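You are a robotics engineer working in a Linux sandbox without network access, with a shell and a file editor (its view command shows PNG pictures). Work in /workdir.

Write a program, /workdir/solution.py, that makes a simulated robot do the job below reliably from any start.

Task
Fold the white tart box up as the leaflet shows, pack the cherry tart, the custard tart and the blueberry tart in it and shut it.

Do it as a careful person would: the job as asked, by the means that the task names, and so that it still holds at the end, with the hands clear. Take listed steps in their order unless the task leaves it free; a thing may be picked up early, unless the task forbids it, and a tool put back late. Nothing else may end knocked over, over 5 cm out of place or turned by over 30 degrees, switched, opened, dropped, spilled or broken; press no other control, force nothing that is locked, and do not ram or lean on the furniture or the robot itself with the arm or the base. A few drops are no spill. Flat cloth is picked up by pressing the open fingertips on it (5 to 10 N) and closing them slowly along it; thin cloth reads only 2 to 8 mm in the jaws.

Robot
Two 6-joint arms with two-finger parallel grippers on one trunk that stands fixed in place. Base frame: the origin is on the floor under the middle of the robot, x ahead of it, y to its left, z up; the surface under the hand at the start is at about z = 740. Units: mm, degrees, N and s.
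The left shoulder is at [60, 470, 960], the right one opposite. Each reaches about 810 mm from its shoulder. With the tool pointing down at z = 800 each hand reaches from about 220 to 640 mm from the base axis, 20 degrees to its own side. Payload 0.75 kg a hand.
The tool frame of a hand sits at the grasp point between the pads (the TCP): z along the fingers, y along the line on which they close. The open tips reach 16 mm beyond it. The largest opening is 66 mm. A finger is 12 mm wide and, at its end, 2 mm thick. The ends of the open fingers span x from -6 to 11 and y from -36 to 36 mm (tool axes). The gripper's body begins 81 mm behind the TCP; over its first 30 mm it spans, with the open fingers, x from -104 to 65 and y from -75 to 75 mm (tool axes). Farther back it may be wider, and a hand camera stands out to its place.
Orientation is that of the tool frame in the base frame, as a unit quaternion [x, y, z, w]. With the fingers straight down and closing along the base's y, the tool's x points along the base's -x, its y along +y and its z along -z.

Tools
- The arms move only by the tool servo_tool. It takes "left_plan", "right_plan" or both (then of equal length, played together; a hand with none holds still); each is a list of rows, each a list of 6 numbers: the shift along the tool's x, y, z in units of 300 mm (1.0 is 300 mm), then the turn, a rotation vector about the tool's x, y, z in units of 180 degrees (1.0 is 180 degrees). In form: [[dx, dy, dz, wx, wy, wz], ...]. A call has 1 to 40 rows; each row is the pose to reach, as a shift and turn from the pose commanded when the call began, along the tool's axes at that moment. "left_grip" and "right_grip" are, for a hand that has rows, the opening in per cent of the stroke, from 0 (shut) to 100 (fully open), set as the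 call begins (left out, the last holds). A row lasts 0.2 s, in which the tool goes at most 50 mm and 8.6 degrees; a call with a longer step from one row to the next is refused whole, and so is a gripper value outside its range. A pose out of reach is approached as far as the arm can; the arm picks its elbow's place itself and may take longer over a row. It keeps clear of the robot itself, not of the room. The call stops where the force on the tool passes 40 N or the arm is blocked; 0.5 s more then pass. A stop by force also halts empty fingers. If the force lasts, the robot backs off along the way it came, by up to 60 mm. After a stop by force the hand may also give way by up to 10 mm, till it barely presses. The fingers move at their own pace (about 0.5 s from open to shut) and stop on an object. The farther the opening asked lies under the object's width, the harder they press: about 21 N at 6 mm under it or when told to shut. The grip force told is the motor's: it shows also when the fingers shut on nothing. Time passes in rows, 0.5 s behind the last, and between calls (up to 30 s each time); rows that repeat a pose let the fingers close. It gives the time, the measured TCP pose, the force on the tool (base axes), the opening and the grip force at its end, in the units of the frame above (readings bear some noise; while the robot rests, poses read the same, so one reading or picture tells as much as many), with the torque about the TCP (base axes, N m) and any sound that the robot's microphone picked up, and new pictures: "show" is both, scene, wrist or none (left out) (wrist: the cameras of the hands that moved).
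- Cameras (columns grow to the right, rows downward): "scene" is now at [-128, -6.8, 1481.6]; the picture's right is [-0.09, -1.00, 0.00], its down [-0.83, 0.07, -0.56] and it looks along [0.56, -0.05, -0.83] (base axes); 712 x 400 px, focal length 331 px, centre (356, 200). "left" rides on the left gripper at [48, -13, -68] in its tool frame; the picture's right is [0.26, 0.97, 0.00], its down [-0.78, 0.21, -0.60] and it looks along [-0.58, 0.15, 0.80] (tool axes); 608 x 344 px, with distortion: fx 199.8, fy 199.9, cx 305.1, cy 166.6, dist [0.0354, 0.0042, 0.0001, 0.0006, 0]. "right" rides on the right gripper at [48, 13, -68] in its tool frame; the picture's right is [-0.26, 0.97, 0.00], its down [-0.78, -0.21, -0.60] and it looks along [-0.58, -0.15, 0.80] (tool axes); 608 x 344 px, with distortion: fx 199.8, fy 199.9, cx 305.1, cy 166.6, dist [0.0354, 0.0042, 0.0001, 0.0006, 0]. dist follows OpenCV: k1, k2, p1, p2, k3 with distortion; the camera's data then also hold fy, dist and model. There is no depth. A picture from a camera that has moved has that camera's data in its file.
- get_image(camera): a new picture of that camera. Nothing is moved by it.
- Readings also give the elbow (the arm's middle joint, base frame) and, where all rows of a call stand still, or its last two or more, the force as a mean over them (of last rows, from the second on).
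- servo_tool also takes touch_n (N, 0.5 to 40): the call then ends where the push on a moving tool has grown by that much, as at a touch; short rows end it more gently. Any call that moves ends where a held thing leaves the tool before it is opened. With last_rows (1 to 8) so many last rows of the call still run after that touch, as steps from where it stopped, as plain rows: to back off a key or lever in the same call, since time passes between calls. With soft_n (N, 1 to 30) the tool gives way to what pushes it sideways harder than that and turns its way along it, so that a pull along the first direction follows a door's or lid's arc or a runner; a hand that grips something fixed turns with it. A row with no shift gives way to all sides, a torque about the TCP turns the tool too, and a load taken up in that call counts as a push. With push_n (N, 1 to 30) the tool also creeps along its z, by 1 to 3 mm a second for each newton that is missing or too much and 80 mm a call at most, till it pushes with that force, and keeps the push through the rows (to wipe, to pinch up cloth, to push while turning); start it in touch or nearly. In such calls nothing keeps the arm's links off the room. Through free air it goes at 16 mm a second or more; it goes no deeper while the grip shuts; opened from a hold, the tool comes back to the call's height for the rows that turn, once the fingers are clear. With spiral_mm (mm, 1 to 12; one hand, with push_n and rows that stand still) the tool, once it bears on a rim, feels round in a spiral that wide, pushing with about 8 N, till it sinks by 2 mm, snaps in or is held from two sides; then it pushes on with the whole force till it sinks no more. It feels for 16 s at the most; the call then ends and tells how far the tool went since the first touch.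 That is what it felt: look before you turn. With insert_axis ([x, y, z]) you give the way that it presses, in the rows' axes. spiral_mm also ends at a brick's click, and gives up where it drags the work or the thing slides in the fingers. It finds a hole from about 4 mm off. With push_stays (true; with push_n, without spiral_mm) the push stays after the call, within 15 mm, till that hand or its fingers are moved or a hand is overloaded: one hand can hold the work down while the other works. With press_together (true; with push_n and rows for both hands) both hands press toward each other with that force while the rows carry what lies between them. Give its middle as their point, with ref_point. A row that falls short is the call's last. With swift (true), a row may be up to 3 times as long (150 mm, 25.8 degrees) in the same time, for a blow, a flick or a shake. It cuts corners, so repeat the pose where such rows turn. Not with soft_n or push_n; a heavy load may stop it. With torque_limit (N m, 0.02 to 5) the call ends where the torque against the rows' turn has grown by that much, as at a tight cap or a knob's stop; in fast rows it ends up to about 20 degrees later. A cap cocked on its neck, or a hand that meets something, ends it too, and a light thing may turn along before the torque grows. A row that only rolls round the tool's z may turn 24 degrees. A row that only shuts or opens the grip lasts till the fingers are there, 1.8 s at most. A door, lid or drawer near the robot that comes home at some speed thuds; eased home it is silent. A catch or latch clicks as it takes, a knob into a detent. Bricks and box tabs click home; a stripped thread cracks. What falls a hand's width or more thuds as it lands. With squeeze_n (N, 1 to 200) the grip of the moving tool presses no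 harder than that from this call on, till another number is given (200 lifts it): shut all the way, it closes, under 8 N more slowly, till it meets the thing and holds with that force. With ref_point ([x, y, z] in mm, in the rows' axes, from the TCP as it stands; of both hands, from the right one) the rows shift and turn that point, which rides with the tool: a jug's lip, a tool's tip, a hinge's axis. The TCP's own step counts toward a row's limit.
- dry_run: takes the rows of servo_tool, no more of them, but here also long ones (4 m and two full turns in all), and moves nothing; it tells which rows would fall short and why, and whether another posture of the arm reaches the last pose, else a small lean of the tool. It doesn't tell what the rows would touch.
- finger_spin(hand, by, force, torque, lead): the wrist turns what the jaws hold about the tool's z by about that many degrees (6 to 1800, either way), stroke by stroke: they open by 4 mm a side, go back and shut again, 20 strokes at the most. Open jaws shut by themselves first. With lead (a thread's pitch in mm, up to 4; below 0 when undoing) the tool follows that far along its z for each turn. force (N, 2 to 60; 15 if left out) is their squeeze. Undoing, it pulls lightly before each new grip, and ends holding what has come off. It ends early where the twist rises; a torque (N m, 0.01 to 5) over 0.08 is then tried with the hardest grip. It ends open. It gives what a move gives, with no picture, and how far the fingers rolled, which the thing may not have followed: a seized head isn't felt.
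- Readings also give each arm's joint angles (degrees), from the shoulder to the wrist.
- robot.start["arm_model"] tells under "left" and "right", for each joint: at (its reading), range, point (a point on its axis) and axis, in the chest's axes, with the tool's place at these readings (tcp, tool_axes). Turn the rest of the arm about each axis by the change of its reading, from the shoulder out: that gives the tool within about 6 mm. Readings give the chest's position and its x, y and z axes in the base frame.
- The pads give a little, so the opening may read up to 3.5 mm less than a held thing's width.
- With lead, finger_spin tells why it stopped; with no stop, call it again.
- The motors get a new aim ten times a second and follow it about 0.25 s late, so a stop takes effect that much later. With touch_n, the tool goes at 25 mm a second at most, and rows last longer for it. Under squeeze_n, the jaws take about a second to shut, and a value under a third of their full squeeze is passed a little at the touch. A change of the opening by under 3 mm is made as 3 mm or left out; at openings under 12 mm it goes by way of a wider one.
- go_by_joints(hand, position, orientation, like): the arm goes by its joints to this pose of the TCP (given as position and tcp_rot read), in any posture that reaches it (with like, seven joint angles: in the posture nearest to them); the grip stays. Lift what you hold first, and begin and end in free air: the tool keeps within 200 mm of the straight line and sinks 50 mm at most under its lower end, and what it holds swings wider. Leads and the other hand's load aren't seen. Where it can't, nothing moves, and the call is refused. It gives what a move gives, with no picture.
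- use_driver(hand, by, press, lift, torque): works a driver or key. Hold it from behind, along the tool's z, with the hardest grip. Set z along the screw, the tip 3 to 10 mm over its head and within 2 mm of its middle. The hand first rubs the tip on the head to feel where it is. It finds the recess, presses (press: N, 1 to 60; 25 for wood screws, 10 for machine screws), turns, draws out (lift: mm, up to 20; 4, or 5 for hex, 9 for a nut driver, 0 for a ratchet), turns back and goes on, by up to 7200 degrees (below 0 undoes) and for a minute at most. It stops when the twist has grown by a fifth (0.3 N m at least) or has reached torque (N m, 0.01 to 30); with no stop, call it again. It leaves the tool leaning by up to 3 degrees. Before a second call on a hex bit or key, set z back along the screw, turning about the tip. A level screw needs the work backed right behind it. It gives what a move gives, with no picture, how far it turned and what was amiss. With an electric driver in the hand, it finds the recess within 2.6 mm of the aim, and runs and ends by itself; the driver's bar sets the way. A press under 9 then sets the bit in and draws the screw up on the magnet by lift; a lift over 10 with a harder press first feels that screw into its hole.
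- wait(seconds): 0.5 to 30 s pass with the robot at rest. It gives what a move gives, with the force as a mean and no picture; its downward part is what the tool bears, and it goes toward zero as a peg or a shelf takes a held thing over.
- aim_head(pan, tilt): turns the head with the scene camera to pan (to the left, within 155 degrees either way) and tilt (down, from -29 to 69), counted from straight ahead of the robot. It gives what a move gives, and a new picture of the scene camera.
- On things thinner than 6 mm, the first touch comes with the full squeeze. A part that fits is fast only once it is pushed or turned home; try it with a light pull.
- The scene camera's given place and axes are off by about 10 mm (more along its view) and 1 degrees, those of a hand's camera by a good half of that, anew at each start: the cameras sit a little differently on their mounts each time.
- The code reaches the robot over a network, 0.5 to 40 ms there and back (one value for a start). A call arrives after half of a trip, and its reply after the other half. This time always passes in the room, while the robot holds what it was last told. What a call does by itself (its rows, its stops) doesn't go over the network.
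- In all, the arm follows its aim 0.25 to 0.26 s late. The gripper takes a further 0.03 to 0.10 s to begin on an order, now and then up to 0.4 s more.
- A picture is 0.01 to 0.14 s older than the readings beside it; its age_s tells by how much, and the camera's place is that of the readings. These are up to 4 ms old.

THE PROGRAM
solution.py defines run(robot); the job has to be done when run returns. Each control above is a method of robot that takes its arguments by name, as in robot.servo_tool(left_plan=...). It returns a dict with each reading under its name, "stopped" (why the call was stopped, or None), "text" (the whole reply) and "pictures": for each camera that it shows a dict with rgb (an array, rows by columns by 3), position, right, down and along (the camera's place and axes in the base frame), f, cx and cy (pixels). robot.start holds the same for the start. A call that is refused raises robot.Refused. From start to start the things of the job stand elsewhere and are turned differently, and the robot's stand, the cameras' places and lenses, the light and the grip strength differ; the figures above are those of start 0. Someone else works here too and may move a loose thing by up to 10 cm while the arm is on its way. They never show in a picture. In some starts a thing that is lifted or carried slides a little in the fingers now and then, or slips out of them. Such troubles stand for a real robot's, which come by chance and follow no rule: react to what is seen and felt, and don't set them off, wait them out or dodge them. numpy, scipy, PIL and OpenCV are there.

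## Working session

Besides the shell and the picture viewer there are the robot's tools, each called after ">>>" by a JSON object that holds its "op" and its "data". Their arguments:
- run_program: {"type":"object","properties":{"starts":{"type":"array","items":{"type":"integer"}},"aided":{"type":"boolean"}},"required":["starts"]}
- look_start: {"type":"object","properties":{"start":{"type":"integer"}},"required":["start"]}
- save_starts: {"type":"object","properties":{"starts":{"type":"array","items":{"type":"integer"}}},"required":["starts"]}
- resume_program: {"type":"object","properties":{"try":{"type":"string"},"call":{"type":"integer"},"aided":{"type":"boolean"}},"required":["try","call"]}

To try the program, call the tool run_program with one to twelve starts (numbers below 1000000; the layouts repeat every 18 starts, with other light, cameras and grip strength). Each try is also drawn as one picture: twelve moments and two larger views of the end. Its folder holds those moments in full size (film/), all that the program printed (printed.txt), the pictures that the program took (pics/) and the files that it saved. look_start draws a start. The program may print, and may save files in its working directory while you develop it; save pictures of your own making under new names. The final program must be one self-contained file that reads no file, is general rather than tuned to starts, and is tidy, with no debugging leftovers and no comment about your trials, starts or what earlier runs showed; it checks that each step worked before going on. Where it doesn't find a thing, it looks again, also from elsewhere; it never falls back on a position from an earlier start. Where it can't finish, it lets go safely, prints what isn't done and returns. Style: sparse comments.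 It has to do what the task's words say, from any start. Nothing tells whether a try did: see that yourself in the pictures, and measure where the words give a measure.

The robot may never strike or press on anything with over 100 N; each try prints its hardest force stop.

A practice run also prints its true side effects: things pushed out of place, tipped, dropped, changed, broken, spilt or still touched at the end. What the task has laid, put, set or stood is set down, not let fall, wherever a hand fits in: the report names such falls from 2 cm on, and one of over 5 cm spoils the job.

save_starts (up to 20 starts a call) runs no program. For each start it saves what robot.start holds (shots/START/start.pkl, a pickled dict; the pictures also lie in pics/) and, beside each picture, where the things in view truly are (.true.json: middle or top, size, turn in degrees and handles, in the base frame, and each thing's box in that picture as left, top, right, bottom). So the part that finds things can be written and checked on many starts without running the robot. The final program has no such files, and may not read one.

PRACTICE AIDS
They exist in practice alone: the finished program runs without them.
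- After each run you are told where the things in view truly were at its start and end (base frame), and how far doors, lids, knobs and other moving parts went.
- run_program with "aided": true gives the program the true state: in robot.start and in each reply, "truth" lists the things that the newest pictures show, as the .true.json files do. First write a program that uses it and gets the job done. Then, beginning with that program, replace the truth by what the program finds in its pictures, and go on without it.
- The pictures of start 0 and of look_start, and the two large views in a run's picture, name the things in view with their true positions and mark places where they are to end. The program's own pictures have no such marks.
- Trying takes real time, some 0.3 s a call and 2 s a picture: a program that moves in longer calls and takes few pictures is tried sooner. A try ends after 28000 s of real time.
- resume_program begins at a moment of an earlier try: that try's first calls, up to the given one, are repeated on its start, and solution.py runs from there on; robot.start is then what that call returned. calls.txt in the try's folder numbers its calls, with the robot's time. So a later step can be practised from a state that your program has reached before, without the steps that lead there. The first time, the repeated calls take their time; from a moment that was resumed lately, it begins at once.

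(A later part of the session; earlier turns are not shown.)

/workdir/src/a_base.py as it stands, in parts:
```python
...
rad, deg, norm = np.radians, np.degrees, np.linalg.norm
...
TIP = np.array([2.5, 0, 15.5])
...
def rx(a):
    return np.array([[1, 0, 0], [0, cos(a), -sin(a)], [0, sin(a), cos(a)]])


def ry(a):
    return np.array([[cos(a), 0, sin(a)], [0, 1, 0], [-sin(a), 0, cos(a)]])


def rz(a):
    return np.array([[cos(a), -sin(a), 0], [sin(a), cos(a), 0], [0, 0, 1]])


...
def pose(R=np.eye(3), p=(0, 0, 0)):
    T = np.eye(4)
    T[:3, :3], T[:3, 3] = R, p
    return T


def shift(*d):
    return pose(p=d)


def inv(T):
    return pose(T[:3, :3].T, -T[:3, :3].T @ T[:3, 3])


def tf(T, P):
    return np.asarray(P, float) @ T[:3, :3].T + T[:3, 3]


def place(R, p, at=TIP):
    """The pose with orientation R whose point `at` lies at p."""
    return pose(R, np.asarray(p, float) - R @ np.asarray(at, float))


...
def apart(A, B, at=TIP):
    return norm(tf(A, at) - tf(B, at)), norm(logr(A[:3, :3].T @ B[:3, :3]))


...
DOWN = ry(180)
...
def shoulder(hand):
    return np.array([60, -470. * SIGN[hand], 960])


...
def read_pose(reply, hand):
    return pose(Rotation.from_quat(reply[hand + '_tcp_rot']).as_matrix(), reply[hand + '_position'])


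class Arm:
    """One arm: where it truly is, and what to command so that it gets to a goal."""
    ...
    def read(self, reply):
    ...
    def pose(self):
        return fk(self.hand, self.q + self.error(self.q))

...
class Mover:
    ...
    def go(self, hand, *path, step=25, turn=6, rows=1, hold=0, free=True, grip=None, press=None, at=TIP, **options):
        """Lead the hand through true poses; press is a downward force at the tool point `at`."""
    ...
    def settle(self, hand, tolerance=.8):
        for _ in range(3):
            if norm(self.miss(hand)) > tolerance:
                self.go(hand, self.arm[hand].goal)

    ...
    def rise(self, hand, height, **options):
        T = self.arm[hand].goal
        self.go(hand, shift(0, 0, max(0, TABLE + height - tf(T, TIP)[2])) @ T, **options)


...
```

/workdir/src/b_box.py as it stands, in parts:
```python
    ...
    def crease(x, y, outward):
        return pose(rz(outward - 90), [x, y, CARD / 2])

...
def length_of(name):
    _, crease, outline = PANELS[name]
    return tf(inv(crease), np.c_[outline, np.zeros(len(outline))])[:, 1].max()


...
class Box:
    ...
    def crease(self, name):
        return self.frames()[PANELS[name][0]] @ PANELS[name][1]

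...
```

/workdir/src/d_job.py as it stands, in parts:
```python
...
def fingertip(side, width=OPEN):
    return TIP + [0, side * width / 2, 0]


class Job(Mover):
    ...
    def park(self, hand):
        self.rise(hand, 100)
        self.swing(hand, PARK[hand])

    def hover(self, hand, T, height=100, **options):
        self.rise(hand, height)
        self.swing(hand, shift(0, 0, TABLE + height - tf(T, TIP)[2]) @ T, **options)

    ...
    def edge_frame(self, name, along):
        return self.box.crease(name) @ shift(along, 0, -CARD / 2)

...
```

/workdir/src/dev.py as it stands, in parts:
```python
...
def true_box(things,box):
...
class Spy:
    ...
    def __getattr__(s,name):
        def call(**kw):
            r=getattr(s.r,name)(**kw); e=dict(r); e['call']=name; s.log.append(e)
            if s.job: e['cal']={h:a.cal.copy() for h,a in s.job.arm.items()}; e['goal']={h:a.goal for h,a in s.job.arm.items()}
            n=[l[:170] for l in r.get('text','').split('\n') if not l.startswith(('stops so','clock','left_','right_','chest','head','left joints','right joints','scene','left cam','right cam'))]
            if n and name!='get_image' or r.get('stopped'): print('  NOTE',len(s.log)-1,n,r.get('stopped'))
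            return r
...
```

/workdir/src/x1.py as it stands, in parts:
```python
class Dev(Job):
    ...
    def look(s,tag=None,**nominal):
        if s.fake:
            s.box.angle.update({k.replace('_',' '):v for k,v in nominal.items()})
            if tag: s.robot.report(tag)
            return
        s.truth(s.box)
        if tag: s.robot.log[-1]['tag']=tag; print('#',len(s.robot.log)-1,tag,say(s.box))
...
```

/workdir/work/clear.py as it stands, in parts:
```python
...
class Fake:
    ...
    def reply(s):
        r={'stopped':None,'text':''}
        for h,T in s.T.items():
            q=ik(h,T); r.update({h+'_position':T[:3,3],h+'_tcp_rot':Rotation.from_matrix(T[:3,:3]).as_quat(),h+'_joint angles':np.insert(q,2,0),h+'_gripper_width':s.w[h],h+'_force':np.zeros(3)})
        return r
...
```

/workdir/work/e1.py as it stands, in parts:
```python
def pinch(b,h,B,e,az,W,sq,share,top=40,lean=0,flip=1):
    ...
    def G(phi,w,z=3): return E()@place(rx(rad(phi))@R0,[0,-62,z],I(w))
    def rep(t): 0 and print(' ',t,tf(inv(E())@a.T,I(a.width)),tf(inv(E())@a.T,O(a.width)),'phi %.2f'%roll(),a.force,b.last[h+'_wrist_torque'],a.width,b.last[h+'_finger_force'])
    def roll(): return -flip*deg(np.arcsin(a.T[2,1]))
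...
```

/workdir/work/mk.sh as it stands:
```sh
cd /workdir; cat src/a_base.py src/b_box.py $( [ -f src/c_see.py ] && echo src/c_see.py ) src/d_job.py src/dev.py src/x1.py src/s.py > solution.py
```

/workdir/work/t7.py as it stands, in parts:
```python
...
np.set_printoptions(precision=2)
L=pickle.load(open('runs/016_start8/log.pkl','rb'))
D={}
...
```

>>> {"op": "run_program", "data": {"starts": [8], "aided": true}}

```text
start 8: the program crashed; ended at 172 s after 104 calls; force stops 1, the hardest at 42 N; side effects: tart box is still touched; picture: runs/021_start8/film.png
truly, at the start (base frame, mm): white tart box middle [397.0, 5.0, 741.0], turned -4.0 degrees; cherry tart middle [278.0, -252.0, 751.0], turned 103.0 degrees; white tart box inside top [397.0, 6.0, 743.0], turned -4.0 degrees; custard tart middle [487.0, -296.0, 751.0], turned 114.0 degrees; blueberry tart middle [589.0, -265.0, 751.0], turned 117.0 degrees; white tart box left side middle [286.0, 12.0, 741.0], turned to -0.0 degrees (shut 90.0, open 0.0); white tart box left back ear middle [294.0, 127.0, 741.0], turned to 0.0 degrees (shut 90.0, open 0.0); white tart box left front ear middle [279.0, -103.0, 741.0], turned to -0.0 degrees (shut 90.0, open 0.0); white tart box back wall middle [404.0, 120.0, 741.0], turned to -0.0 degrees (shut 90.0, open 0.0); white tart box inner wall middle [385.0, -170.0, 741.0], turned to -0.0 degrees (shut 90.0, open 0.0); white tart box front wall middle [389.0, -111.0, 741.0], turned to -0.0 degrees (shut 90.0, open 0.0); white tart box wall top middle [387.0, -141.0, 741.0], turned to -0.0 degrees (shut 90.0, open 0.0); white tart box left lid wing middle [312.0, 240.0, 741.0], turned to 0.0 degrees (shut 90.0, open 0.0); white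 tart box right side middle [507.0, -3.0, 741.0], turned to -0.0 degrees (shut 90.0, open 0.0); white tart box lid middle [411.0, 230.0, 741.0], turned to 0.0 degrees (shut 90.0, open 0.0); white tart box right back ear middle [514.0, 112.0, 741.0], turned to 0.0 degrees (shut 90.0, open 0.0)
truly, at the end (base frame, mm): white tart box middle [403.0, 27.0, 741.0], turned 0.0 degrees; cherry tart middle [278.0, -252.0, 751.0], turned 103.0 degrees; white tart box inside top [403.0, 29.0, 743.0], turned 0.0 degrees; custard tart middle [487.0, -296.0, 751.0], turned 114.0 degrees; blueberry tart middle [589.0, -265.0, 751.0], turned 117.0 degrees; white tart box right front ear middle [514.0, -87.0, 746.0], turned to -0.6 degrees (shut 90.0, open 0.0); white tart box back wall middle [403.0, 143.0, 741.0], turned to -0.0 degrees (shut 90.0, open 0.0); white tart box right side middle [514.0, 28.0, 746.0], turned to 9.9 degrees (shut 90.0, open 0.0); white tart box left back ear middle [293.0, 142.0, 742.0], turned to 0.0 degrees (shut 90.0, open 0.0); white tart box left side middle [293.0, 27.0, 742.0], turned to 0.1 degrees (shut 90.0, open 0.0); white tart box right back ear middle [513.0, 143.0, 746.0], turned to 0.0 degrees (shut 90.0, open 0.0); white tart box front wall middle [404.0, -88.0, 742.0], turned to 0.0 degrees (shut 90.0, open 0.0); white tart box wall top middle [404.0, -118.0, 742.0], turned to 0.0 degrees (shut 90.0, open 0.0); white tart box inner wall middle [404.0, -148.0, 742.0], turned to -0.0 degrees (shut 90.0, open 0.0); white tart box lid middle [403.0, 254.0, 741.0], turned to -0.0 degrees (shut 90.0, open 0.0); white tart box left lid wing middle [303.0, 257.0, 741.0], turned to 0.0 degrees (shut 90.0, open 0.0)
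truly, parts that move: white tart box left side turns from 90 (shut) to 0 (open) degrees: -0 at the start, -0 to 0.2 on the way, 0.1 at the end; white tart box left back ear turns from 90 (shut) to 0 (open) degrees: 0 at the start, 0 to 0 on the way, 0 at the end; white tart box left front ear turns from 90 (shut) to 0 (open) degrees: -0 at the start, -0 to -0 on the way, -0 at the end; white tart box back wall turns from 90 (shut) to 0 (open) degrees: -0 at the start, -0 to -0 on the way, -0 at the end; white tart box inner wall turns from 90 (shut) to 0 (open) degrees: -0 at the start, -0 to -0 on the way, -0 at the end; white tart box front wall turns from 90 (shut) to 0 (open) degrees: -0 at the start, -0 to -0 on the way, 0 at the end; white tart box wall top turns from 90 (shut) to 0 (open) degrees: -0 at the start, -0 to 0.4 on the way, 0 at the end; white tart box left lid wing turns from 90 (shut) to 0 (open) degrees: 0 at the start, 0 to 0 on the way, 0 at the end
# 3 begin (396.6 4.6 -93.7) 
    13 press (397.0 3.8 -93.7)  l F[-3.  4. 14.] m[-1.  0. -2.] w65
    15 dragged (402.1 22.1 -92.6)  l F[-0. -3.  6.] m[-10.  -9.  -2.] w66
# 18 drag (406.3 26.9 -92.3) 
# 21 parked (406.4 27.0 -92.3) 
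# 44 lift far (406.5 27.3 -92.2) fs=13
    50 far side (402.2 30.0 -89.4) fs=13 l F[ 4. -2. -2.] m[ 0. -1.  0.] w66 r F[-4. -3. 27.] m[-3.  1. -1.] w0
# 53 far side (402.0 30.1 -89.3) fs=13
# 78 lift near (402.3 28.7 -89.5) fs=13
    86 near side (402.9 28.2 -89.6) fs=13 l F[-3.  3. 24.] m[-1.  0. -3.] w0 r F[ 1.  2. -2.] m[ 1.  1. -0.] w66
# 89 near side (403.0 28.0 -89.7) fs=13
# 101 lift inner (403.2 27.9 -89.8) fs=13
  NOTE 104 ['stopped in row 5 (right hand): the force on the tool passed its limit at 42 N (the readings are from after the stop); the commanded pose is now the measured one'] stopped in row 5 (right hand): the force on the tool passed its limit at 42 N (the readings are from after the stop); the commanded pose is now the measured one
Traceback (most recent call last):
  File "solution.py", line 731, in run
    try: j.begin(); script(j)
                    ~~~~~~^^^
  File "solution.py", line 737, in script
    s.sides(); s.ears('right','front'); s.lock_front(); s.look('locked',front=90,top=90,inner=90)
               ~~~~~~^^^^^^^^^^^^^^^^^
  File "solution.py", line 728, in ears
    s.fold_ear(h,n+' '+end+' ear',145,4); s.look(n+' '+end+' ear',**{n+'_'+end+'_ear':85})
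    ~~~~~~~~~~^^^^^^^^^^^^^^^^^^^^^^^^^^
  File "solution.py", line 608, in fold_ear
    self.go(hand, path[0])
    ~~~~~~~^^^^^^^^^^^^^^^
  File "solution.py", line 285, in go
    raise Stopped('the %s hand was stopped (%s)' % (hand, reply['stopped'] or 'out of reach'))
<run_path>.Stopped: the right hand was stopped (stopped in row 5 (right hand): the force on the tool passed its limit at 42 N (the readings are from after the stop); the commanded pose is now the measured one)
```

```bash
cd /workdir; cat > work/tr.py <<'E'
# trace: python3 work/tr.py run hand i0 i1 [x y yaw] [crease]
import sys,glob,pickle
exec(open('src/a_base.py').read()); exec(open('src/b_box.py').read()); exec(open('src/dev.py').read())
d=sorted(glob.glob('runs/*'))[-1] if sys.argv[1]=='-' else glob.glob('runs/%s*'%sys.argv[1])[0]
L=pickle.load(open(d+'/log.pkl','rb')); h=sys.argv[2]; i0,i1=int(sys.argv[3]),int(sys.argv[4]); cr=sys.argv[5].replace('_',' ') if len(sys.argv)>5 else None
box=Box(np.eye(4)); a=Arm(h)
for i,r in enumerate(L[:i1+1]):
    if r.get('truth'): true_box(r['truth'],box)
    if i<i0 or h+'_position' not in r or r['call']=='get_image': continue
    a.cal=r['cal'][h]; a.read(r); E=box.base if cr is None else box.crease(cr)@shift(0,0,-1.5); T=inv(E)@a.pose; w=a.width
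    print(i,r['call'][:5],tf(T,TIP+[0,w/2,0]),tf(T,TIP-[0,w/2,0]),'z',T[:3,2]*100,'F',(E[:3,:3].T@a.force).round(),'w',w,r[h+'_finger_force'],'q',a.q.round())
E
python3 work/tr.py - left 8 17;python3 work/tr.py - left 29 43 far_side; python3 work/tr.py - right 66 77 near_side
```

```text
8 servo [-26.1  -0.3   5.7] [-92.1   0.1   5.4] z [   0.4    0.1 -100. ] F [ 1. -0.  1.] w 66.0 0.1 q [  49.   49.   71.    4.   60. -133.]
9 servo [-27.6   0.3   8.8] [-93.6   0.1   9.4] z [  -0.8   -0.4 -100. ] F [ 0. -0. -1.] w 66.0 0.1 q [  49.   49.   70.    3.   61. -133.]
10 servo [-27.    0.3   6.1] [-93.    0.6   6.1] z [  -0.     0.3 -100. ] F [ 2.  2. -0.] w 66.0 0.1 q [  49.   49.   71.    3.   60. -133.]
11 servo [-28.8  -1.7   5.8] [-94.8  -1.6   6.3] z [  -0.8   -0.5 -100. ] F [-2. -1. -0.] w 66.0 0.1 q [  49.   49.   71.    3.   60. -133.]
12 servo [-28.5  -1.4   0.7] [-93.9  -1.1   0.8] z [  -0.2   -0.3 -100. ] F [-4. -3. 14.] w 65.4 0.1 q [  49.   49.   71.    3.   59. -133.]
14 servo [-30.1   3.6   0.6] [-94.  -13.1   0.7] z [  -0.1   -0.4 -100. ] F [ 3. -0.  6.] w 66.0 0.1 q [  48.   47.   76.    4.   57. -119.]
16 servo [-37.3   7.6   1. ] [-100.6  -11.1    2. ] z [  -1.2   -1.2 -100. ] F [ 3.  2. -2.] w 66.0 0.0 q [  46.   47.   76.    3.   58. -118.]
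17 servo [-37.2   8.9  73.8] [-100.7   -9.3   74.8] z [  -1.3   -0.9 -100. ] F [ 0. -0. -2.] w 66.0 0.0 q [  46.   39.   75.    3.   67. -118.]
29 servo [-402.3 -175.7  189.2] [-336.4 -173.4  189.2] z [   0.    -0.4 -100. ] F [ 0. -2.  1.] w 66.0 0.0 q [ 13. -11. 124.   3.  66.  15.]
30 servo [-49.6  57.8  97.5] [-49.7  -8.1 100.7] z [ 27.3  -4.7 -96.1] F [-4. -5.  0.] w 66.0 0.1 q [ 35.  55.  41.  18.  77. -58.]
31 servo [-50.4  55.6  26.1] [-51.  -10.3  29.7] z [ 27.6  -5.5 -96. ] F [1. 2. 1.] w 66.0 0.0 q [ 35.  60.  46.  20.  68. -61.]
33 servo [-51.5  54.6   0.3] [-51.6 -11.3   4. ] z [ 27.6  -5.4 -96. ] F [-2. -3.  4.] w 66.0 0.0 q [ 35.  62.  47.  20.  65. -61.]
34 servo [-51.6  55.1   1.1] [-51.6 -10.8   4.7] z [ 26.8  -5.3 -96.2] F [-3. -4.  1.] w 66.0 0.0 q [ 35.  62.  46.  19.  66. -61.]
35 servo [-49.9  55.6   2.3] [-49.9 -10.3   6. ] z [ 27.3  -5.3 -96.1] F [-3. -5.  2.] w 66.0 0.0 q [ 35.  62.  46.  20.  66. -61.]
36 servo [-48.9  57.5   4.2] [-49.1  -8.4   7.8] z [ 27.5  -5.3 -96. ] F [0. 0. 0.] w 66.0 0.3 q [ 35.  63.  45.  20.  67. -61.]
37 servo [-49.2  57.8  -0.3] [-49.7  -7.    2.7] z [ 27.1  -4.7 -96.1] F [-4. -4. 29.] w 64.8 0.1 q [ 35.  63.  45.  19.  66. -61.]
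38 servo [-49.4  57.5  -0.4] [-49.9  -6.9   2.4] z [ 26.4  -4.4 -96.3] F [-3. -7. 23.] w 64.5 0.1 q [ 35.  63.  45.  19.  66. -61.]
39 servo [-49.6  53.4   0.2] [-50.1  -6.8   2.5] z [ 26.2  -3.8 -96.4] F [ 5.  5. 19.] w 60.3 5.8 q [ 35.  62.  46.  19.  65. -61.]
40 servo [-49.5  51.3  15.2] [-49.7  -6.8   2.7] z [ 27.5  20.1 -94. ] F [ 8.  9. 16.] w 59.4 8.9 q [ 38.  51.  68.  12.  41. -59.]
41 servo [-51.1  -1.1   2. ] [-51.1  -1.1   2. ] z [ 25.9  59.2 -76.3] F [2. 1. 8.] w 0.0 25.2 q [ 47.  44.  94. -72.  14.  18.]
42 servo [-51.6  10.7  19.9] [-51.6  10.7  19.9] z [ 26.4  61.3 -74.5] F [ 0.  0. -2.] w 0.0 24.9 q [ 46.  43.  93. -70.  14.  17.]
43 servo [-51.8  58.9  69.1] [-51.4  -7.1  69. ] z [ 27.1   0.4 -96.3] F [-3. -5.  0.] w 66.0 0.0 q [ 36.  54.  49.  17.  68. -59.]
66 servo [-428.3   -5.2  191.7] [-428.3   -5.2  191.7] z [   0.2   -0.  -100. ] F [ 0. -1. -1.] w 0.0 24.9 q [ 16. -11. 124.  -2.  65.  16.]
67 servo [-428.7   -5.5  188.3] [-428.7   -5.5  188.3] z [  -0.3    0.8 -100. ] F [-1.  2. -1.] w 0.0 25.0 q [ 16. -11. 124.  -3.  65.  16.]
68 servo [-44.2  -7.4 101. ] [-44.5  58.5  97.9] z [ 13.8  -4.6 -98.9] F [-3.  1.  0.] w 66.0 0.1 q [ 63.  31.  85.  -1.  54. 152.]
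69 servo [-44.8  -7.8  28.6] [-45.2  58.1  25.1] z [ 13.6  -5.2 -98.9] F [-1.  0.  1.] w 66.0 0.1 q [ 63.  38.  88.  -1.  44. 151.]
71 servo [-45.2  -8.8   7.3] [-45.4  57.1   3.6] z [ 13.7  -5.5 -98.9] F [-1.  1.  1.] w 66.0 0.1 q [ 63.  41.  88.  -1.  41. 151.]
72 servo [-45.8  -7.9   2.9] [-45.9  58.   -0. ] z [ 14.   -4.4 -98.9] F [-6.  3. 27.] w 66.0 0.3 q [ 63.  41.  89.  -0.  41. 151.]
73 servo [-46.2  -7.8   2.7] [-46.   58.2   0. ] z [ 13.9  -4.  -99. ] F [ 6. -4. 16.] w 66.0 0.0 q [ 63.  41.  88.   0.  41. 151.]
74 servo [-46.3  -7.2   2.6] [-46.7  52.4   0.3] z [ 13.5  -3.8 -99. ] F [-4.  2. 29.] w 59.7 6.3 q [ 63.  41.  88.   0.  42. 150.]
75 servo [-47.3  -7.7   2.9] [-47.6  37.   12.4] z [ 14.5  20.5 -96.8] F [ 3. -3. 22.] w 45.6 0.3 q [ 57.  46.  78.  15.  56. 137.]
76 servo [-43.9   3.   12.3] [-43.9  33.5  18.7] z [ 14.9  20.  -96.8] F [ 2. -1. -1.] w 31.2 0.0 q [ 57.  45.  78.  15.  56. 138.]
77 servo [-44.   -6.9  69.5] [-43.9  59.1  69.9] z [ 13.9   0.5 -99. ] F [ 4. -2. -1.] w 66.0 0.0 q [ 62.  34.  85.   3.  52. 149.]
```

View /workdir/runs/021_start8/film.png

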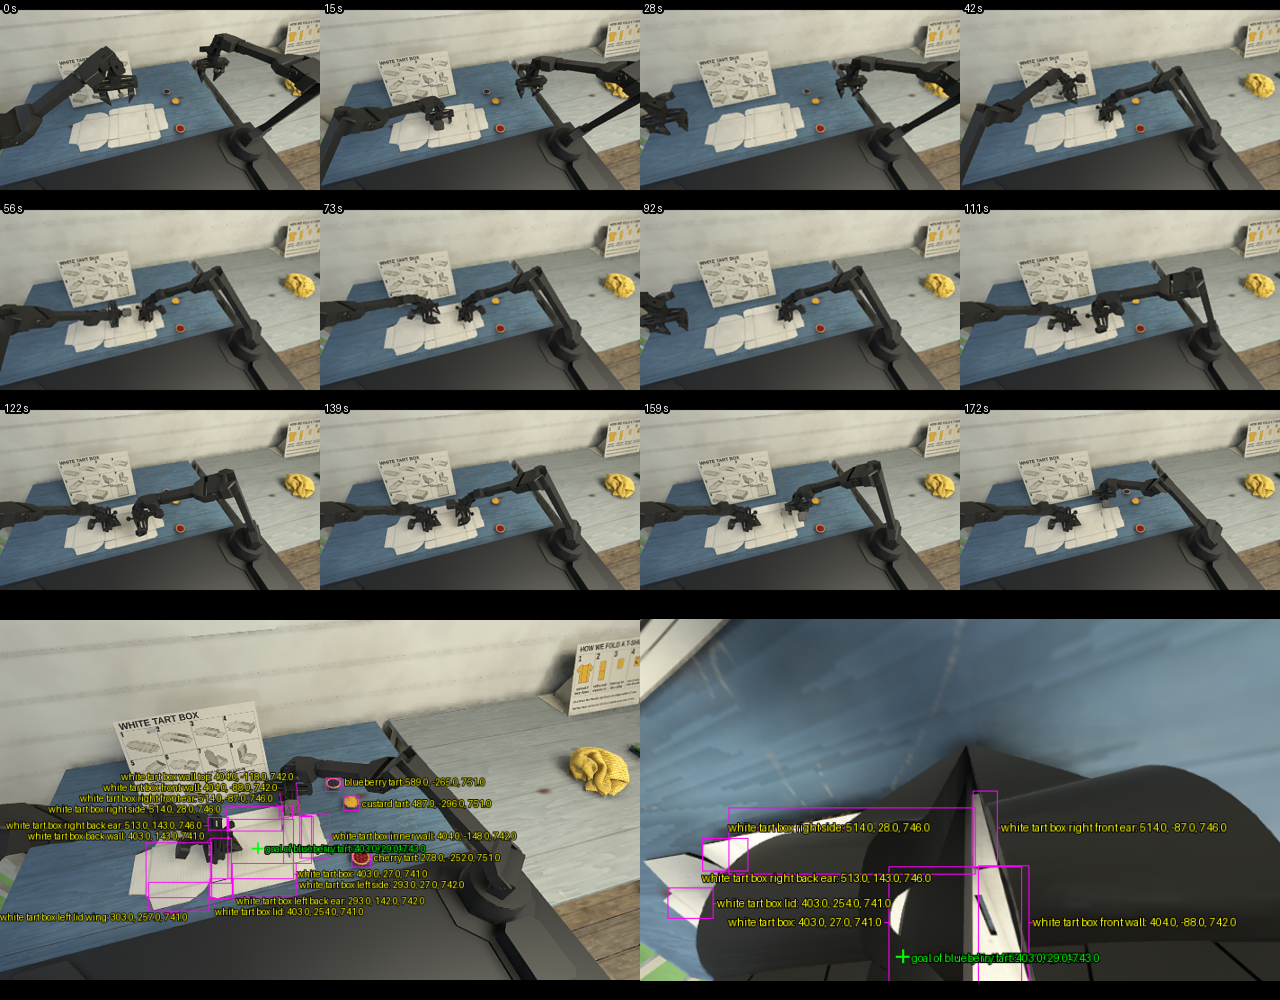

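```bash
cd /workdir; cat > src/s.py <<'E'
def trial(s,hand,name,along,lean,flip,sq,share,repress,turn):
    arm,L=s.arm[hand],length_of(name); E=s.edge_frame(name,along)
    R=ry(lean*np.sign(E[:3,0]@(shoulder(hand)-E[:3,3])))@DOWN@rz(90-90*flip)
    at=lambda roll,w,z,y=L-62:E@place(rx(roll)@R,[0,y,z],fingertip(-flip,w))
    def tips(): T=inv(E)@arm.pose; return tf(T,fingertip(flip,arm.width))[1:],tf(T,fingertip(-flip,arm.width))[1:]
    s.touching=(name,)
    if apart(arm.goal,at(-3,66,15))[1]>30: s.hover(hand,at(-3,66,0),grip=66)
    s.go(hand,at(-3,66,15),at(-3,66,8),step=8,grip=66); s.settle(hand,1.2)
    s.go(hand,at(-3,66,1),press=14,rows=4)
    pivot=tf(arm.pose,fingertip(-flip)); level=deg(np.arcsin(flip*arm.pose[2,1]))
    rolled=lambda roll,w:place(E[:3,:3]@rx(roll)@R,pivot,fingertip(-flip,w))
    s.go(hand,rolled(level,66),press=20,at=fingertip(-flip,66*share),rows=3)
    s.go(hand,rolled(level,61),grip=0,squeeze_n=sq,hold=2); w=arm.width; t0=tips(); f0=s.reply[hand+'_finger_force']
    if repress: s.go(hand,rolled(level-1,w),press=20,at=fingertip(flip,20),rows=3); w=arm.width
    t1=tips()
    s.go(hand,rolled(8,w),turn=turn,press=20,at=fingertip(-flip,w),hold=3); t2=tips(); w2=arm.width
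    print('lean %2d flip %2d sq %2d share %.1f rep %d turn %d:'%(lean,flip,sq,share,repress,turn),'OK  ' if w2>w-3 else 'SLIP',*t0,f0,t1[0],*t2,w,w2)
    s.go(hand,shift(0,0,3)@rolled(0,w),press=0,rows=3); s.go(hand,at(0,66,14),grip=66)
    if w2>w-3 or 1: s.go(hand,at(-3,66,10,L-72),at(-3,66,2,L-72),press=6); s.go(hand,at(-3,66,14,L-72),press=0)
    s.look()
def script(s):
    s.park('right'); s.park('left')
    for lean,flip in ((0,-1),(8,-1),(16,-1),(16,1),(0,1)):
        for sq,share,rep,turn in ((7,.7,0,3),(7,.7,1,3),(7,.4,0,1),(10,.4,1,1),(5,.7,1,3)):
            trial(s,'right','near side',-30,lean,flip,sq,share,rep,turn)
        s.look('now')
E
bash work/mk.sh
```

```text
(no output)
```

>>> {"op": "run_program", "data": {"starts": [8], "aided": true}}

```text
start 8: the program crashed; ended at 69 s after 55 calls; force stops 1, the hardest at 40 N; side effects: tart box is still touched; picture: runs/022_start8/film.png
truly, at the start (base frame, mm): white tart box middle [397.0, 5.0, 741.0], turned -4.0 degrees; cherry tart middle [278.0, -252.0, 751.0], turned 103.0 degrees; white tart box inside top [397.0, 6.0, 743.0], turned -4.0 degrees; custard tart middle [487.0, -296.0, 751.0], turned 114.0 degrees; blueberry tart middle [589.0, -265.0, 751.0], turned 117.0 degrees; white tart box left side middle [286.0, 12.0, 741.0], turned to -0.0 degrees (shut 90.0, open 0.0); white tart box left back ear middle [294.0, 127.0, 741.0], turned to 0.0 degrees (shut 90.0, open 0.0); white tart box left front ear middle [279.0, -103.0, 741.0], turned to -0.0 degrees (shut 90.0, open 0.0); white tart box back wall middle [404.0, 120.0, 741.0], turned to -0.0 degrees (shut 90.0, open 0.0); white tart box inner wall middle [385.0, -170.0, 741.0], turned to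 -0.0 degrees (shut 90.0, open 0.0); white tart box front wall middle [389.0, -111.0, 741.0], turned to -0.0 degrees (shut 90.0, open 0.0); white tart box wall top middle [387.0, -141.0, 741.0], turned to -0.0 degrees (shut 90.0, open 0.0); white tart box left lid wing middle [312.0, 240.0, 741.0], turned to 0.0 degrees (shut 90.0, open 0.0); white tart box right side middle [507.0, -3.0, 741.0], turned to -0.0 degrees (shut 90.0, open 0.0); white tart box lid middle [411.0, 230.0, 741.0], turned to 0.0 degrees (shut 90.0, open 0.0); white tart box right back ear middle [514.0, 112.0, 741.0], turned to 0.0 degrees (shut 90.0, open 0.0)
truly, at the end (base frame, mm): white tart box middle [403.0, 4.0, 742.0], turned -4.0 degrees; cherry tart middle [278.0, -252.0, 751.0], turned 103.0 degrees; white tart box inside top [404.0, 6.0, 743.0], turned -4.0 degrees; custard tart middle [487.0, -296.0, 751.0], turned 114.0 degrees; blueberry tart middle [589.0, -265.0, 751.0], turned 117.0 degrees; white tart box left side middle [293.0, 12.0, 742.0], turned to 0.0 degrees (shut 90.0, open 0.0); white tart box left front ear middle [285.0, -103.0, 742.0], turned to 1.2 degrees (shut 90.0, open 0.0); white tart box front wall middle [396.0, -111.0, 742.0], turned to 0.0 degrees (shut 90.0, open 0.0); white tart box wall top middle [394.0, -141.0, 742.0], turned to -0.0 degrees (shut 90.0, open 0.0); white tart box left back ear middle [301.0, 126.0, 742.0], turned to 0.4 degrees (shut 90.0, open 0.0); white tart box inner wall middle [392.0, -170.0, 742.0], turned to -0.0 degrees (shut 90.0, open 0.0); white tart box back wall middle [411.0, 120.0, 741.0], turned to -0.0 degrees (shut 90.0, open 0.0); white tart box right side middle [514.0, -3.0, 742.0], turned to 0.0 degrees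 (shut 90.0, open 0.0); white tart box right front ear middle [506.0, -118.0, 742.0], turned to 0.0 degrees (shut 90.0, open 0.0); white tart box lid flap middle [426.0, 336.0, 742.0], turned to 0.0 degrees (shut 90.0, open 0.0); white tart box left lid wing middle [319.0, 240.0, 742.0], turned to 0.0 degrees (shut 90.0, open 0.0)
truly, parts that move: white tart box left side turns from 90 (shut) to 0 (open) degrees: -0 at the start, -0.1 to 11.8 on the way, 0 at the end; white tart box left back ear turns from 90 (shut) to 0 (open) degrees: 0 at the start, 0 to 0.4 on the way, 0.4 at the end; white tart box left front ear turns from 90 (shut) to 0 (open) degrees: -0 at the start, -0 to 1.9 on the way, 1.2 at the end; white tart box back wall turns from 90 (shut) to 0 (open) degrees: -0 at the start, -0 to -0 on the way, -0 at the end; white tart box inner wall turns from 90 (shut) to 0 (open) degrees: -0 at the start, -0 to -0 on the way, -0 at the end; white tart box front wall turns from 90 (shut) to 0 (open) degrees: -0 at the start, -0 to -0 on the way, 0 at the end; white tart box wall top turns from 90 (shut) to 0 (open) degrees: -0 at the start, -0 to -0 on the way, -0 at the end; white tart box left lid wing turns from 90 (shut) to 0 (open) degrees: 0 at the start, 0 to 0 on the way, 0 at the end
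# 3 begin (396.6 4.6 -93.7) 
lean  0 flip -1 sq  7 share 0.7 rep 0 turn 3: OK   [53.7 -0.1] [-5.3  2.2] 5.4 [53.7 -0.1] [52.5 10.8] [-5.4  2.4] 59.1 58.5
lean  0 flip -1 sq  7 share 0.7 rep 1 turn 3: OK   [54.  -0.1] [-7.1  2.2] 7.8 [53.6 -0.3] [51.8 10.2] [3.5 2.6] 49.8 48.9
lean  0 flip -1 sq  7 share 0.4 rep 0 turn 1: OK   [53.9 -0.4] [-6.6  2.1] 8.8 [53.9 -0.4] [52.8 10.5] [-6.9  2.3] 60.6 60.3
lean  0 flip -1 sq 10 share 0.4 rep 1 turn 1: OK   [53.7 -0.4] [-7.1  2.1] 8.0 [53.9 -0.6] [52.1  9.9] [4.4 2.7] 49.8 48.3
  NOTE 55 ['stopped in row 2 (right hand): the force on the tool passed its limit at 40 N (the readings are from after the stop); the commanded pose is now the measured one'] stopped in row 2 (right hand): the force on the tool passed its limit at 40 N (the readings are from after the stop); the commanded pose is now the measured one
Traceback (most recent call last):
  File "solution.py", line 731, in run
    try: j.begin(); script(j)
                    ~~~~~~^^^
  File "solution.py", line 757, in script
    trial(s,'right','near side',-30,lean,flip,sq,share,rep,turn)
    ~~~~~^^^^^^^^^^^^^^^^^^^^^^^^^^^^^^^^^^^^^^^^^^^^^^^^^^^^^^^
  File "solution.py", line 751, in trial
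    if w2>w-3 or 1: s.go(hand,at(-3,66,10,L-72),at(-3,66,2,L-72),press=6); s.go(hand,at(-3,66,14,L-72),press=0)
                    ~~~~^^^^^^^^^^^^^^^^^^^^^^^^^^^^^^^^^^^^^^^^^^^^^^^^^
  File "solution.py", line 285, in go
    raise Stopped('the %s hand was stopped (%s)' % (hand, reply['stopped'] or 'out of reach'))
<run_path>.Stopped: the right hand was stopped (stopped in row 2 (right hand): the force on the tool passed its limit at 40 N (the readings are from after the stop); the commanded pose is now the measured one)
```

```bash
cd /workdir; python3 - <<'E'
s=open('src/s.py').read()
s=s.replace("at(-3,66,2,L-72),press=6)","at(-3,66,6,L-72),press=3)").replace("s.go(hand,at(-3,66,1),press=14,rows=4)","s.go(hand,at(-3,66,3),press=10,rows=4)")
s=s[:s.index('def script')]+'''def script(s):
    s.park('right'); s.park('left')
    for lean,flip in ((8,-1),(16,-1),(24,-1),(16,1),(0,1)):
        for sq,share,rep,turn in ((7,.7,0,3),(7,.4,0,3),(7,.4,0,1),(10,.4,0,3),(5,.7,0,3)):
            try: trial(s,'right','near side',-30,lean,flip,sq,share,rep,turn)
            except Failed as e: print(e); s.rise('right',30,grip=66); s.look()
        s.look('now')
'''
open('src/s.py','w').write(s)
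E
bash work/mk.sh
```

```text
(no output)
```

>>> {"op": "run_program", "data": {"starts": [8], "aided": true}}

```text
start 8: the program crashed; ended at 107 s after 101 calls; force stops 1, the hardest at 40 N; side effects: tart box is still touched; picture: runs/023_start8/film.png
truly, at the start (base frame, mm): white tart box middle [397.0, 5.0, 741.0], turned -4.0 degrees; cherry tart middle [278.0, -252.0, 751.0], turned 103.0 degrees; white tart box inside top [397.0, 6.0, 743.0], turned -4.0 degrees; custard tart middle [487.0, -296.0, 751.0], turned 114.0 degrees; blueberry tart middle [589.0, -265.0, 751.0], turned 117.0 degrees; white tart box left side middle [286.0, 12.0, 741.0], turned to -0.0 degrees (shut 90.0, open 0.0); white tart box left back ear middle [294.0, 127.0, 741.0], turned to 0.0 degrees (shut 90.0, open 0.0); white tart box left front ear middle [279.0, -103.0, 741.0], turned to -0.0 degrees (shut 90.0, open 0.0); white tart box back wall middle [404.0, 120.0, 741.0], turned to -0.0 degrees (shut 90.0, open 0.0); white tart box inner wall middle [385.0, -170.0, 741.0], turned to -0.0 degrees (shut 90.0, open 0.0); white tart box front wall middle [389.0, -111.0, 741.0], turned to -0.0 degrees (shut 90.0, open 0.0); white tart box wall top middle [387.0, -141.0, 741.0], turned to -0.0 degrees (shut 90.0, open 0.0); white tart box left lid wing middle [312.0, 240.0, 741.0], turned to 0.0 degrees (shut 90.0, open 0.0); white tart box right side middle [507.0, -3.0, 741.0], turned to -0.0 degrees (shut 90.0, open 0.0); white tart box lid middle [411.0, 230.0, 741.0], turned to 0.0 degrees (shut 90.0, open 0.0); white tart box right back ear middle [514.0, 112.0, 741.0], turned to 0.0 degrees (shut 90.0, open 0.0)
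truly, at the end (base frame, mm): white tart box middle [385.0, 3.0, 741.0], turned -5.0 degrees; cherry tart middle [278.0, -252.0, 751.0], turned 103.0 degrees; white tart box inside top [386.0, 4.0, 743.0], turned -5.0 degrees; custard tart middle [487.0, -296.0, 751.0], turned 114.0 degrees; blueberry tart middle [589.0, -265.0, 751.0], turned 117.0 degrees; white tart box left side middle [275.0, 12.0, 742.0], turned to 0.0 degrees (shut 90.0, open 0.0); white tart box left front ear middle [265.0, -103.0, 742.0], turned to 0.2 degrees (shut 90.0, open 0.0); white tart box front wall middle [375.0, -113.0, 742.0], turned to 0.0 degrees (shut 90.0, open 0.0); white tart box wall top middle [373.0, -143.0, 742.0], turned to 0.0 degrees (shut 90.0, open 0.0); white tart box left back ear middle [285.0, 127.0, 742.0], turned to 0.0 degrees (shut 90.0, open 0.0); white tart box inner wall middle [370.0, -172.0, 742.0], turned to 0.0 degrees (shut 90.0, open 0.0); white tart box back wall middle [395.0, 118.0, 741.0], turned to 0.0 degrees (shut 90.0, open 0.0); white tart box right side middle [496.0, -7.0, 742.0], turned to 0.0 degrees (shut 90.0, open 0.0); white tart box lid flap middle [414.0, 333.0, 741.0], turned to 0.0 degrees (shut 90.0, open 0.0); white tart box right front ear middle [486.0, -122.0, 742.0], turned to 0.0 degrees (shut 90.0, open 0.0); white tart box left lid wing middle [305.0, 240.0, 742.0], turned to 0.0 degrees (shut 90.0, open 0.0)
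truly, parts that move: white tart box left side turns from 90 (shut) to 0 (open) degrees: -0 at the start, -0 to 12.3 on the way, 0 at the end; white tart box left back ear turns from 90 (shut) to 0 (open) degrees: 0 at the start, 0 to 0 on the way, 0 at the end; white tart box left front ear turns from 90 (shut) to 0 (open) degrees: -0 at the start, -0 to 0.2 on the way, 0.2 at the end; white tart box back wall turns from 90 (shut) to 0 (open) degrees: -0 at the start, -0 to -0 on the way, 0 at the end; white tart box inner wall turns from 90 (shut) to 0 (open) degrees: -0 at the start, -0 to -0 on the way, 0 at the end; white tart box front wall turns from 90 (shut) to 0 (open) degrees: -0 at the start, -0 to -0 on the way, 0 at the end; white tart box wall top turns from 90 (shut) to 0 (open) degrees: -0 at the start, -0 to -0 on the way, 0 at the end; white tart box left lid wing turns from 90 (shut) to 0 (open) degrees: 0 at the start, 0 to 0 on the way, 0 at the end
nd 1.0 degrees)"] None
the right hand was stopped (out of reach)
  NOTE 93 ["right hand out of reach, approached as far as the arm can: row 2 (row 2: the arm would meet the robot's body; short by 4.0 mm and 1.0 degrees)"] None
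the right hand was stopped (out of reach)
  NOTE 100 ["right hand out of reach, approached as far as the arm can: row 4 (row 4: the arm would meet the robot's body; short by 5.0 mm and 1.0 degrees)"] None
the right hand was stopped (out of reach)
  NOTE 101 ['stopped in row 1 (right hand): the force on the tool passed its limit at 40 N (the readings are from after the stop); the commanded pose is now the measured one'] stopped in row 1 (right hand): the force on the tool passed its limit at 40 N (the readings are from after the stop); the commanded pose is now the measured one
Traceback (most recent call last):
  File "solution.py", line 757, in script
    try: trial(s,'right','near side',-30,lean,flip,sq,share,rep,turn)
         ~~~~~^^^^^^^^^^^^^^^^^^^^^^^^^^^^^^^^^^^^^^^^^^^^^^^^^^^^^^^
  File "solution.py", line 741, in trial
    s.go(hand,at(-3,66,3),press=10,rows=4)
    ~~~~^^^^^^^^^^^^^^^^^^^^^^^^^^^^^^^^^^
  File "solution.py", line 285, in go
    raise Stopped('the %s hand was stopped (%s)' % (hand, reply['stopped'] or 'out of reach'))
<run_path>.Stopped: the right hand was stopped (out of reach)

During handling of the above exception, another exception occurred:

Traceback (most recent call last):
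  File "solution.py", line 731, in run
    try: j.begin(); script(j)
                    ~~~~~~^^^
  File "solution.py", line 758, in script
    except Failed as e: print(e); s.rise('right',30,grip=66); s.look()
                                  ~~~~~~^^^^^^^^^^^^^^^^^^^^
  File "solution.py", line 312, in rise
    self.go(hand, shift(0, 0, max(0, TABLE + height - tf(T, TIP)[2])) @ T, **options)
    ~~~~~~~^^^^^^^^^^^^^^^^^^^^^^^^^^^^^^^^^^^^^^^^^^^^^^^^^^^^^^^^^^^^^^^^^^^^^^^^^^
  File "solution.py", line 285, in go
    raise Stopped('the %s hand was stopped (%s)' % (hand, reply['stopped'] or 'out of reach'))
<run_path>.Stopped: the right hand was stopped (stopped in row 1 (right hand): the force on the tool passed its limit at 40 N (the readings are from after the stop); the commanded pose is now the measured one)
```

```bash
cd /workdir; cut -c1-200 runs/023_start8/printed.txt | grep -v "^ *File\|^ *[~^]" | head -14;python3 work/tr.py - right 10 20 near_side; python3 work/tr.py - right 88 101 near_side
```

```text
# 3 begin (396.6 4.6 -93.7) 
lean  8 flip -1 sq  7 share 0.7 rep 0 turn 3: OK   [54.9  0.2] [-6.9  2.8] 5.9 [54.9  0.2] [53.4 11.4] [-7.1  2.8] 61.8 61.2
lean  8 flip -1 sq  7 share 0.4 rep 0 turn 3: OK   [55.8 -0.1] [-3.8  2.5] 8.3 [55.8 -0.1] [54.4 11.4] [-4.1  2.9] 59.7 59.1
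lean  8 flip -1 sq  7 share 0.4 rep 0 turn 1: OK   [55.7  0.1] [-4.2  2.7] 6.2 [55.7  0.1] [54.2 11.4] [-4.6  2.8] 60.0 59.4
lean  8 flip -1 sq 10 share 0.4 rep 0 turn 3: OK   [55.2  0.3] [-5.9  2.8] 9.0 [55.2  0.3] [53.8 11.5] [-6.2  3. ] 61.2 60.6
lean  8 flip -1 sq  5 share 0.7 rep 0 turn 3: OK   [55.3  0.2] [-5.3  2.7] 12.1 [55.3  0.2] [54.1 11.5] [-5.5  2.8] 60.6 60.3
# 74 now (386.2 4.1 -95.0) 
  NOTE 78 ["right hand out of reach, approached as far as the arm can: row 3 (row 3: the arm would meet the robot's body; short by 6.0 mm and 1.0 degrees)"] None
the right hand was stopped (out of reach)
  NOTE 85 ["right hand out of reach, approached as far as the arm can: row 3 (row 3: the arm would meet the robot's body; short by 9.0 mm and 1.0 degrees)"] None
the right hand was stopped (out of reach)
  NOTE 93 ["right hand out of reach, approached as far as the arm can: row 2 (row 2: the arm would meet the robot's body; short by 4.0 mm and 1.0 degrees)"] None
the right hand was stopped (out of reach)
  NOTE 100 ["right hand out of reach, approached as far as the arm can: row 4 (row 4: the arm would meet the robot's body; short by 5.0 mm and 1.0 degrees)"] None
10 servo [-32.5 -10.3   6.3] [-32.4  55.6   2.8] z [ 13.5  -5.2 -98.9] F [-1.  1.  2.] w 66.0 0.0 q [ 64.  40.  90.  -2.  40. 158.]
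11 servo [-28.2  -8.7   9.4] [-28.2  57.2   6.1] z [ 13.8  -4.9 -98.9] F [-1.  1. -1.] w 66.0 0.1 q [ 64.  40.  89.  -2.  41. 158.]
12 servo [-30.2  -7.8   7.2] [-30.2  58.1   3.9] z [ 13.7  -4.9 -98.9] F [ 3. -1. -2.] w 66.0 0.0 q [ 64.  40.  90.  -2.  41. 158.]
13 servo [-31.4 -10.    7.3] [-31.3  55.9   4. ] z [ 13.7  -4.9 -98.9] F [ 2. -1. -1.] w 66.0 0.1 q [ 64.  40.  90.  -2.  41. 157.]
14 servo [-32.6  -9.8   3.4] [-32.5  56.1  -0. ] z [ 13.6  -5.1 -98.9] F [-6.  1. 22.] w 66.0 0.2 q [ 64.  40.  90.  -2.  40. 158.]
15 servo [-33.8  -9.2   3.2] [-32.4  56.4   0.2] z [ 14.5  -4.9 -98.8] F [ 6. -2. 19.] w 65.7 0.1 q [ 64.  40.  91.  -1.  39. 158.]
16 servo [-33.6  -8.6   2.8] [-33.   53.2   0.2] z [ 13.3  -4.3 -99. ] F [-3.  3. 26.] w 61.8 5.9 q [ 64.  40.  90.  -1.  40. 158.]
17 servo [-34.   -8.8   2.8] [-33.6  51.8  11.4] z [ 13.2  13.9 -98.1] F [-4.  3. 28.] w 61.2 5.1 q [ 60.  42.  85.  11.  49. 146.]
18 servo [-33.   -0.5   5. ] [-33.2  41.2   4.9] z [ 13.8  -0.1 -99. ] F [ 2. -1. -2.] w 41.7 0.0 q [ 63.  40.  89.   2.  42. 154.]
19 servo [-28.5 -10.4  13.3] [-28.7  55.3  13.4] z [ 13.6   0.1 -99.1] F [ 0. -0. -1.] w 65.7 0.0 q [ 63.  40.  88.   2.  44. 154.]
20 servo [-29.3 -18.4   5.9] [-30.   47.5   2.6] z [ 13.6  -4.8 -99. ] F [-3.  1. 13.] w 66.0 0.7 q [ 64.  41.  89.  -2.  41. 156.]
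88 servo [-30.3  -8.5   4.2] [-32.6  57.3   0.7] z [ 27.   -4.2 -96.2] F [-14.   6.  23.] w 66.0 0.1 q [ 64.  37.  99.   5.  28. 151.]
89 servo [-29.3  -9.    4.5] [-29.6  56.9   0.9] z [ 28.1  -5.1 -95.8] F [ 3. -1.  0.] w 66.0 0.1 q [ 64.  37.  99.   5.  27. 153.]
90 servo [-30.   -7.9   4.2] [-30.2  58.    0.8] z [ 27.5  -4.9 -96. ] F [-0.  0. -2.] w 66.0 0.1 q [ 64.  37.  99.   4.  27. 153.]
91 servo [-30.4  -7.8   4.3] [-30.1  58.1   0.8] z [ 27.2  -5.2 -96.1] F [ 0. -0. -1.] w 66.0 0.1 q [ 65.  37.  99.   4.  27. 154.]
92 servo [-29.2  -7.2   3.8] [-29.7  58.7   0.5] z [ 27.9  -4.6 -95.9] F [-12.   4.  34.] w 66.0 0.0 q [ 64.  37.  99.   5.  27. 153.]
93 servo [-29.3  -7.2   3.8] [-29.6  58.7   0.5] z [ 27.9  -4.7 -95.9] F [-11.   2.  36.] w 66.0 0.1 q [ 64.  37.  99.   5.  27. 153.]
94 servo [-34.2  -2.2  15.3] [-34.   63.7  13.3] z [ 24.3  -3.1 -97. ] F [ 1.  1. -2.] w 66.0 0.1 q [ 65.  35.  99.   4.  31. 155.]
96 servo [-35.3  -3.8   3.8] [-36.4  62.1   0.8] z [ 25.6  -3.9 -96.6] F [-15.   4.  30.] w 66.0 0.2 q [ 65.  36. 100.   4.  28. 153.]
97 servo [-31.5  -6.7   5.9] [-30.5  59.3   2.7] z [ 27.9  -5.1 -95.9] F [-2.  1.  1.] w 66.0 0.0 q [ 65.  36. 100.   4.  27. 155.]
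98 servo [-33.8  -6.8   5.7] [-33.4  59.1   2.5] z [ 26.5  -4.9 -96.3] F [-1. -0.  1.] w 66.0 0.0 q [ 64.  36. 100.   4.  28. 154.]
99 servo [-30.6  -6.5   6.5] [-30.3  59.5   3.3] z [ 27.6  -4.8 -96. ] F [-1.  0.  1.] w 66.0 0.1 q [ 65.  36.  99.   4.  27. 154.]
100 servo [-31.   -6.2   3.8] [-30.7  59.8   0.7] z [ 27.6  -4.5 -96. ] F [-13.   4.  38.] w 66.0 0.0 q [ 64.  36. 100.   5.  27. 153.]
101 servo [-31.3  -6.4   3.8] [-31.1  59.5   1. ] z [ 27.6  -4.3 -96. ] F [-2. -1.  4.] w 66.0 0.0 q [ 64.  36. 100.   5.  27. 153.]
```

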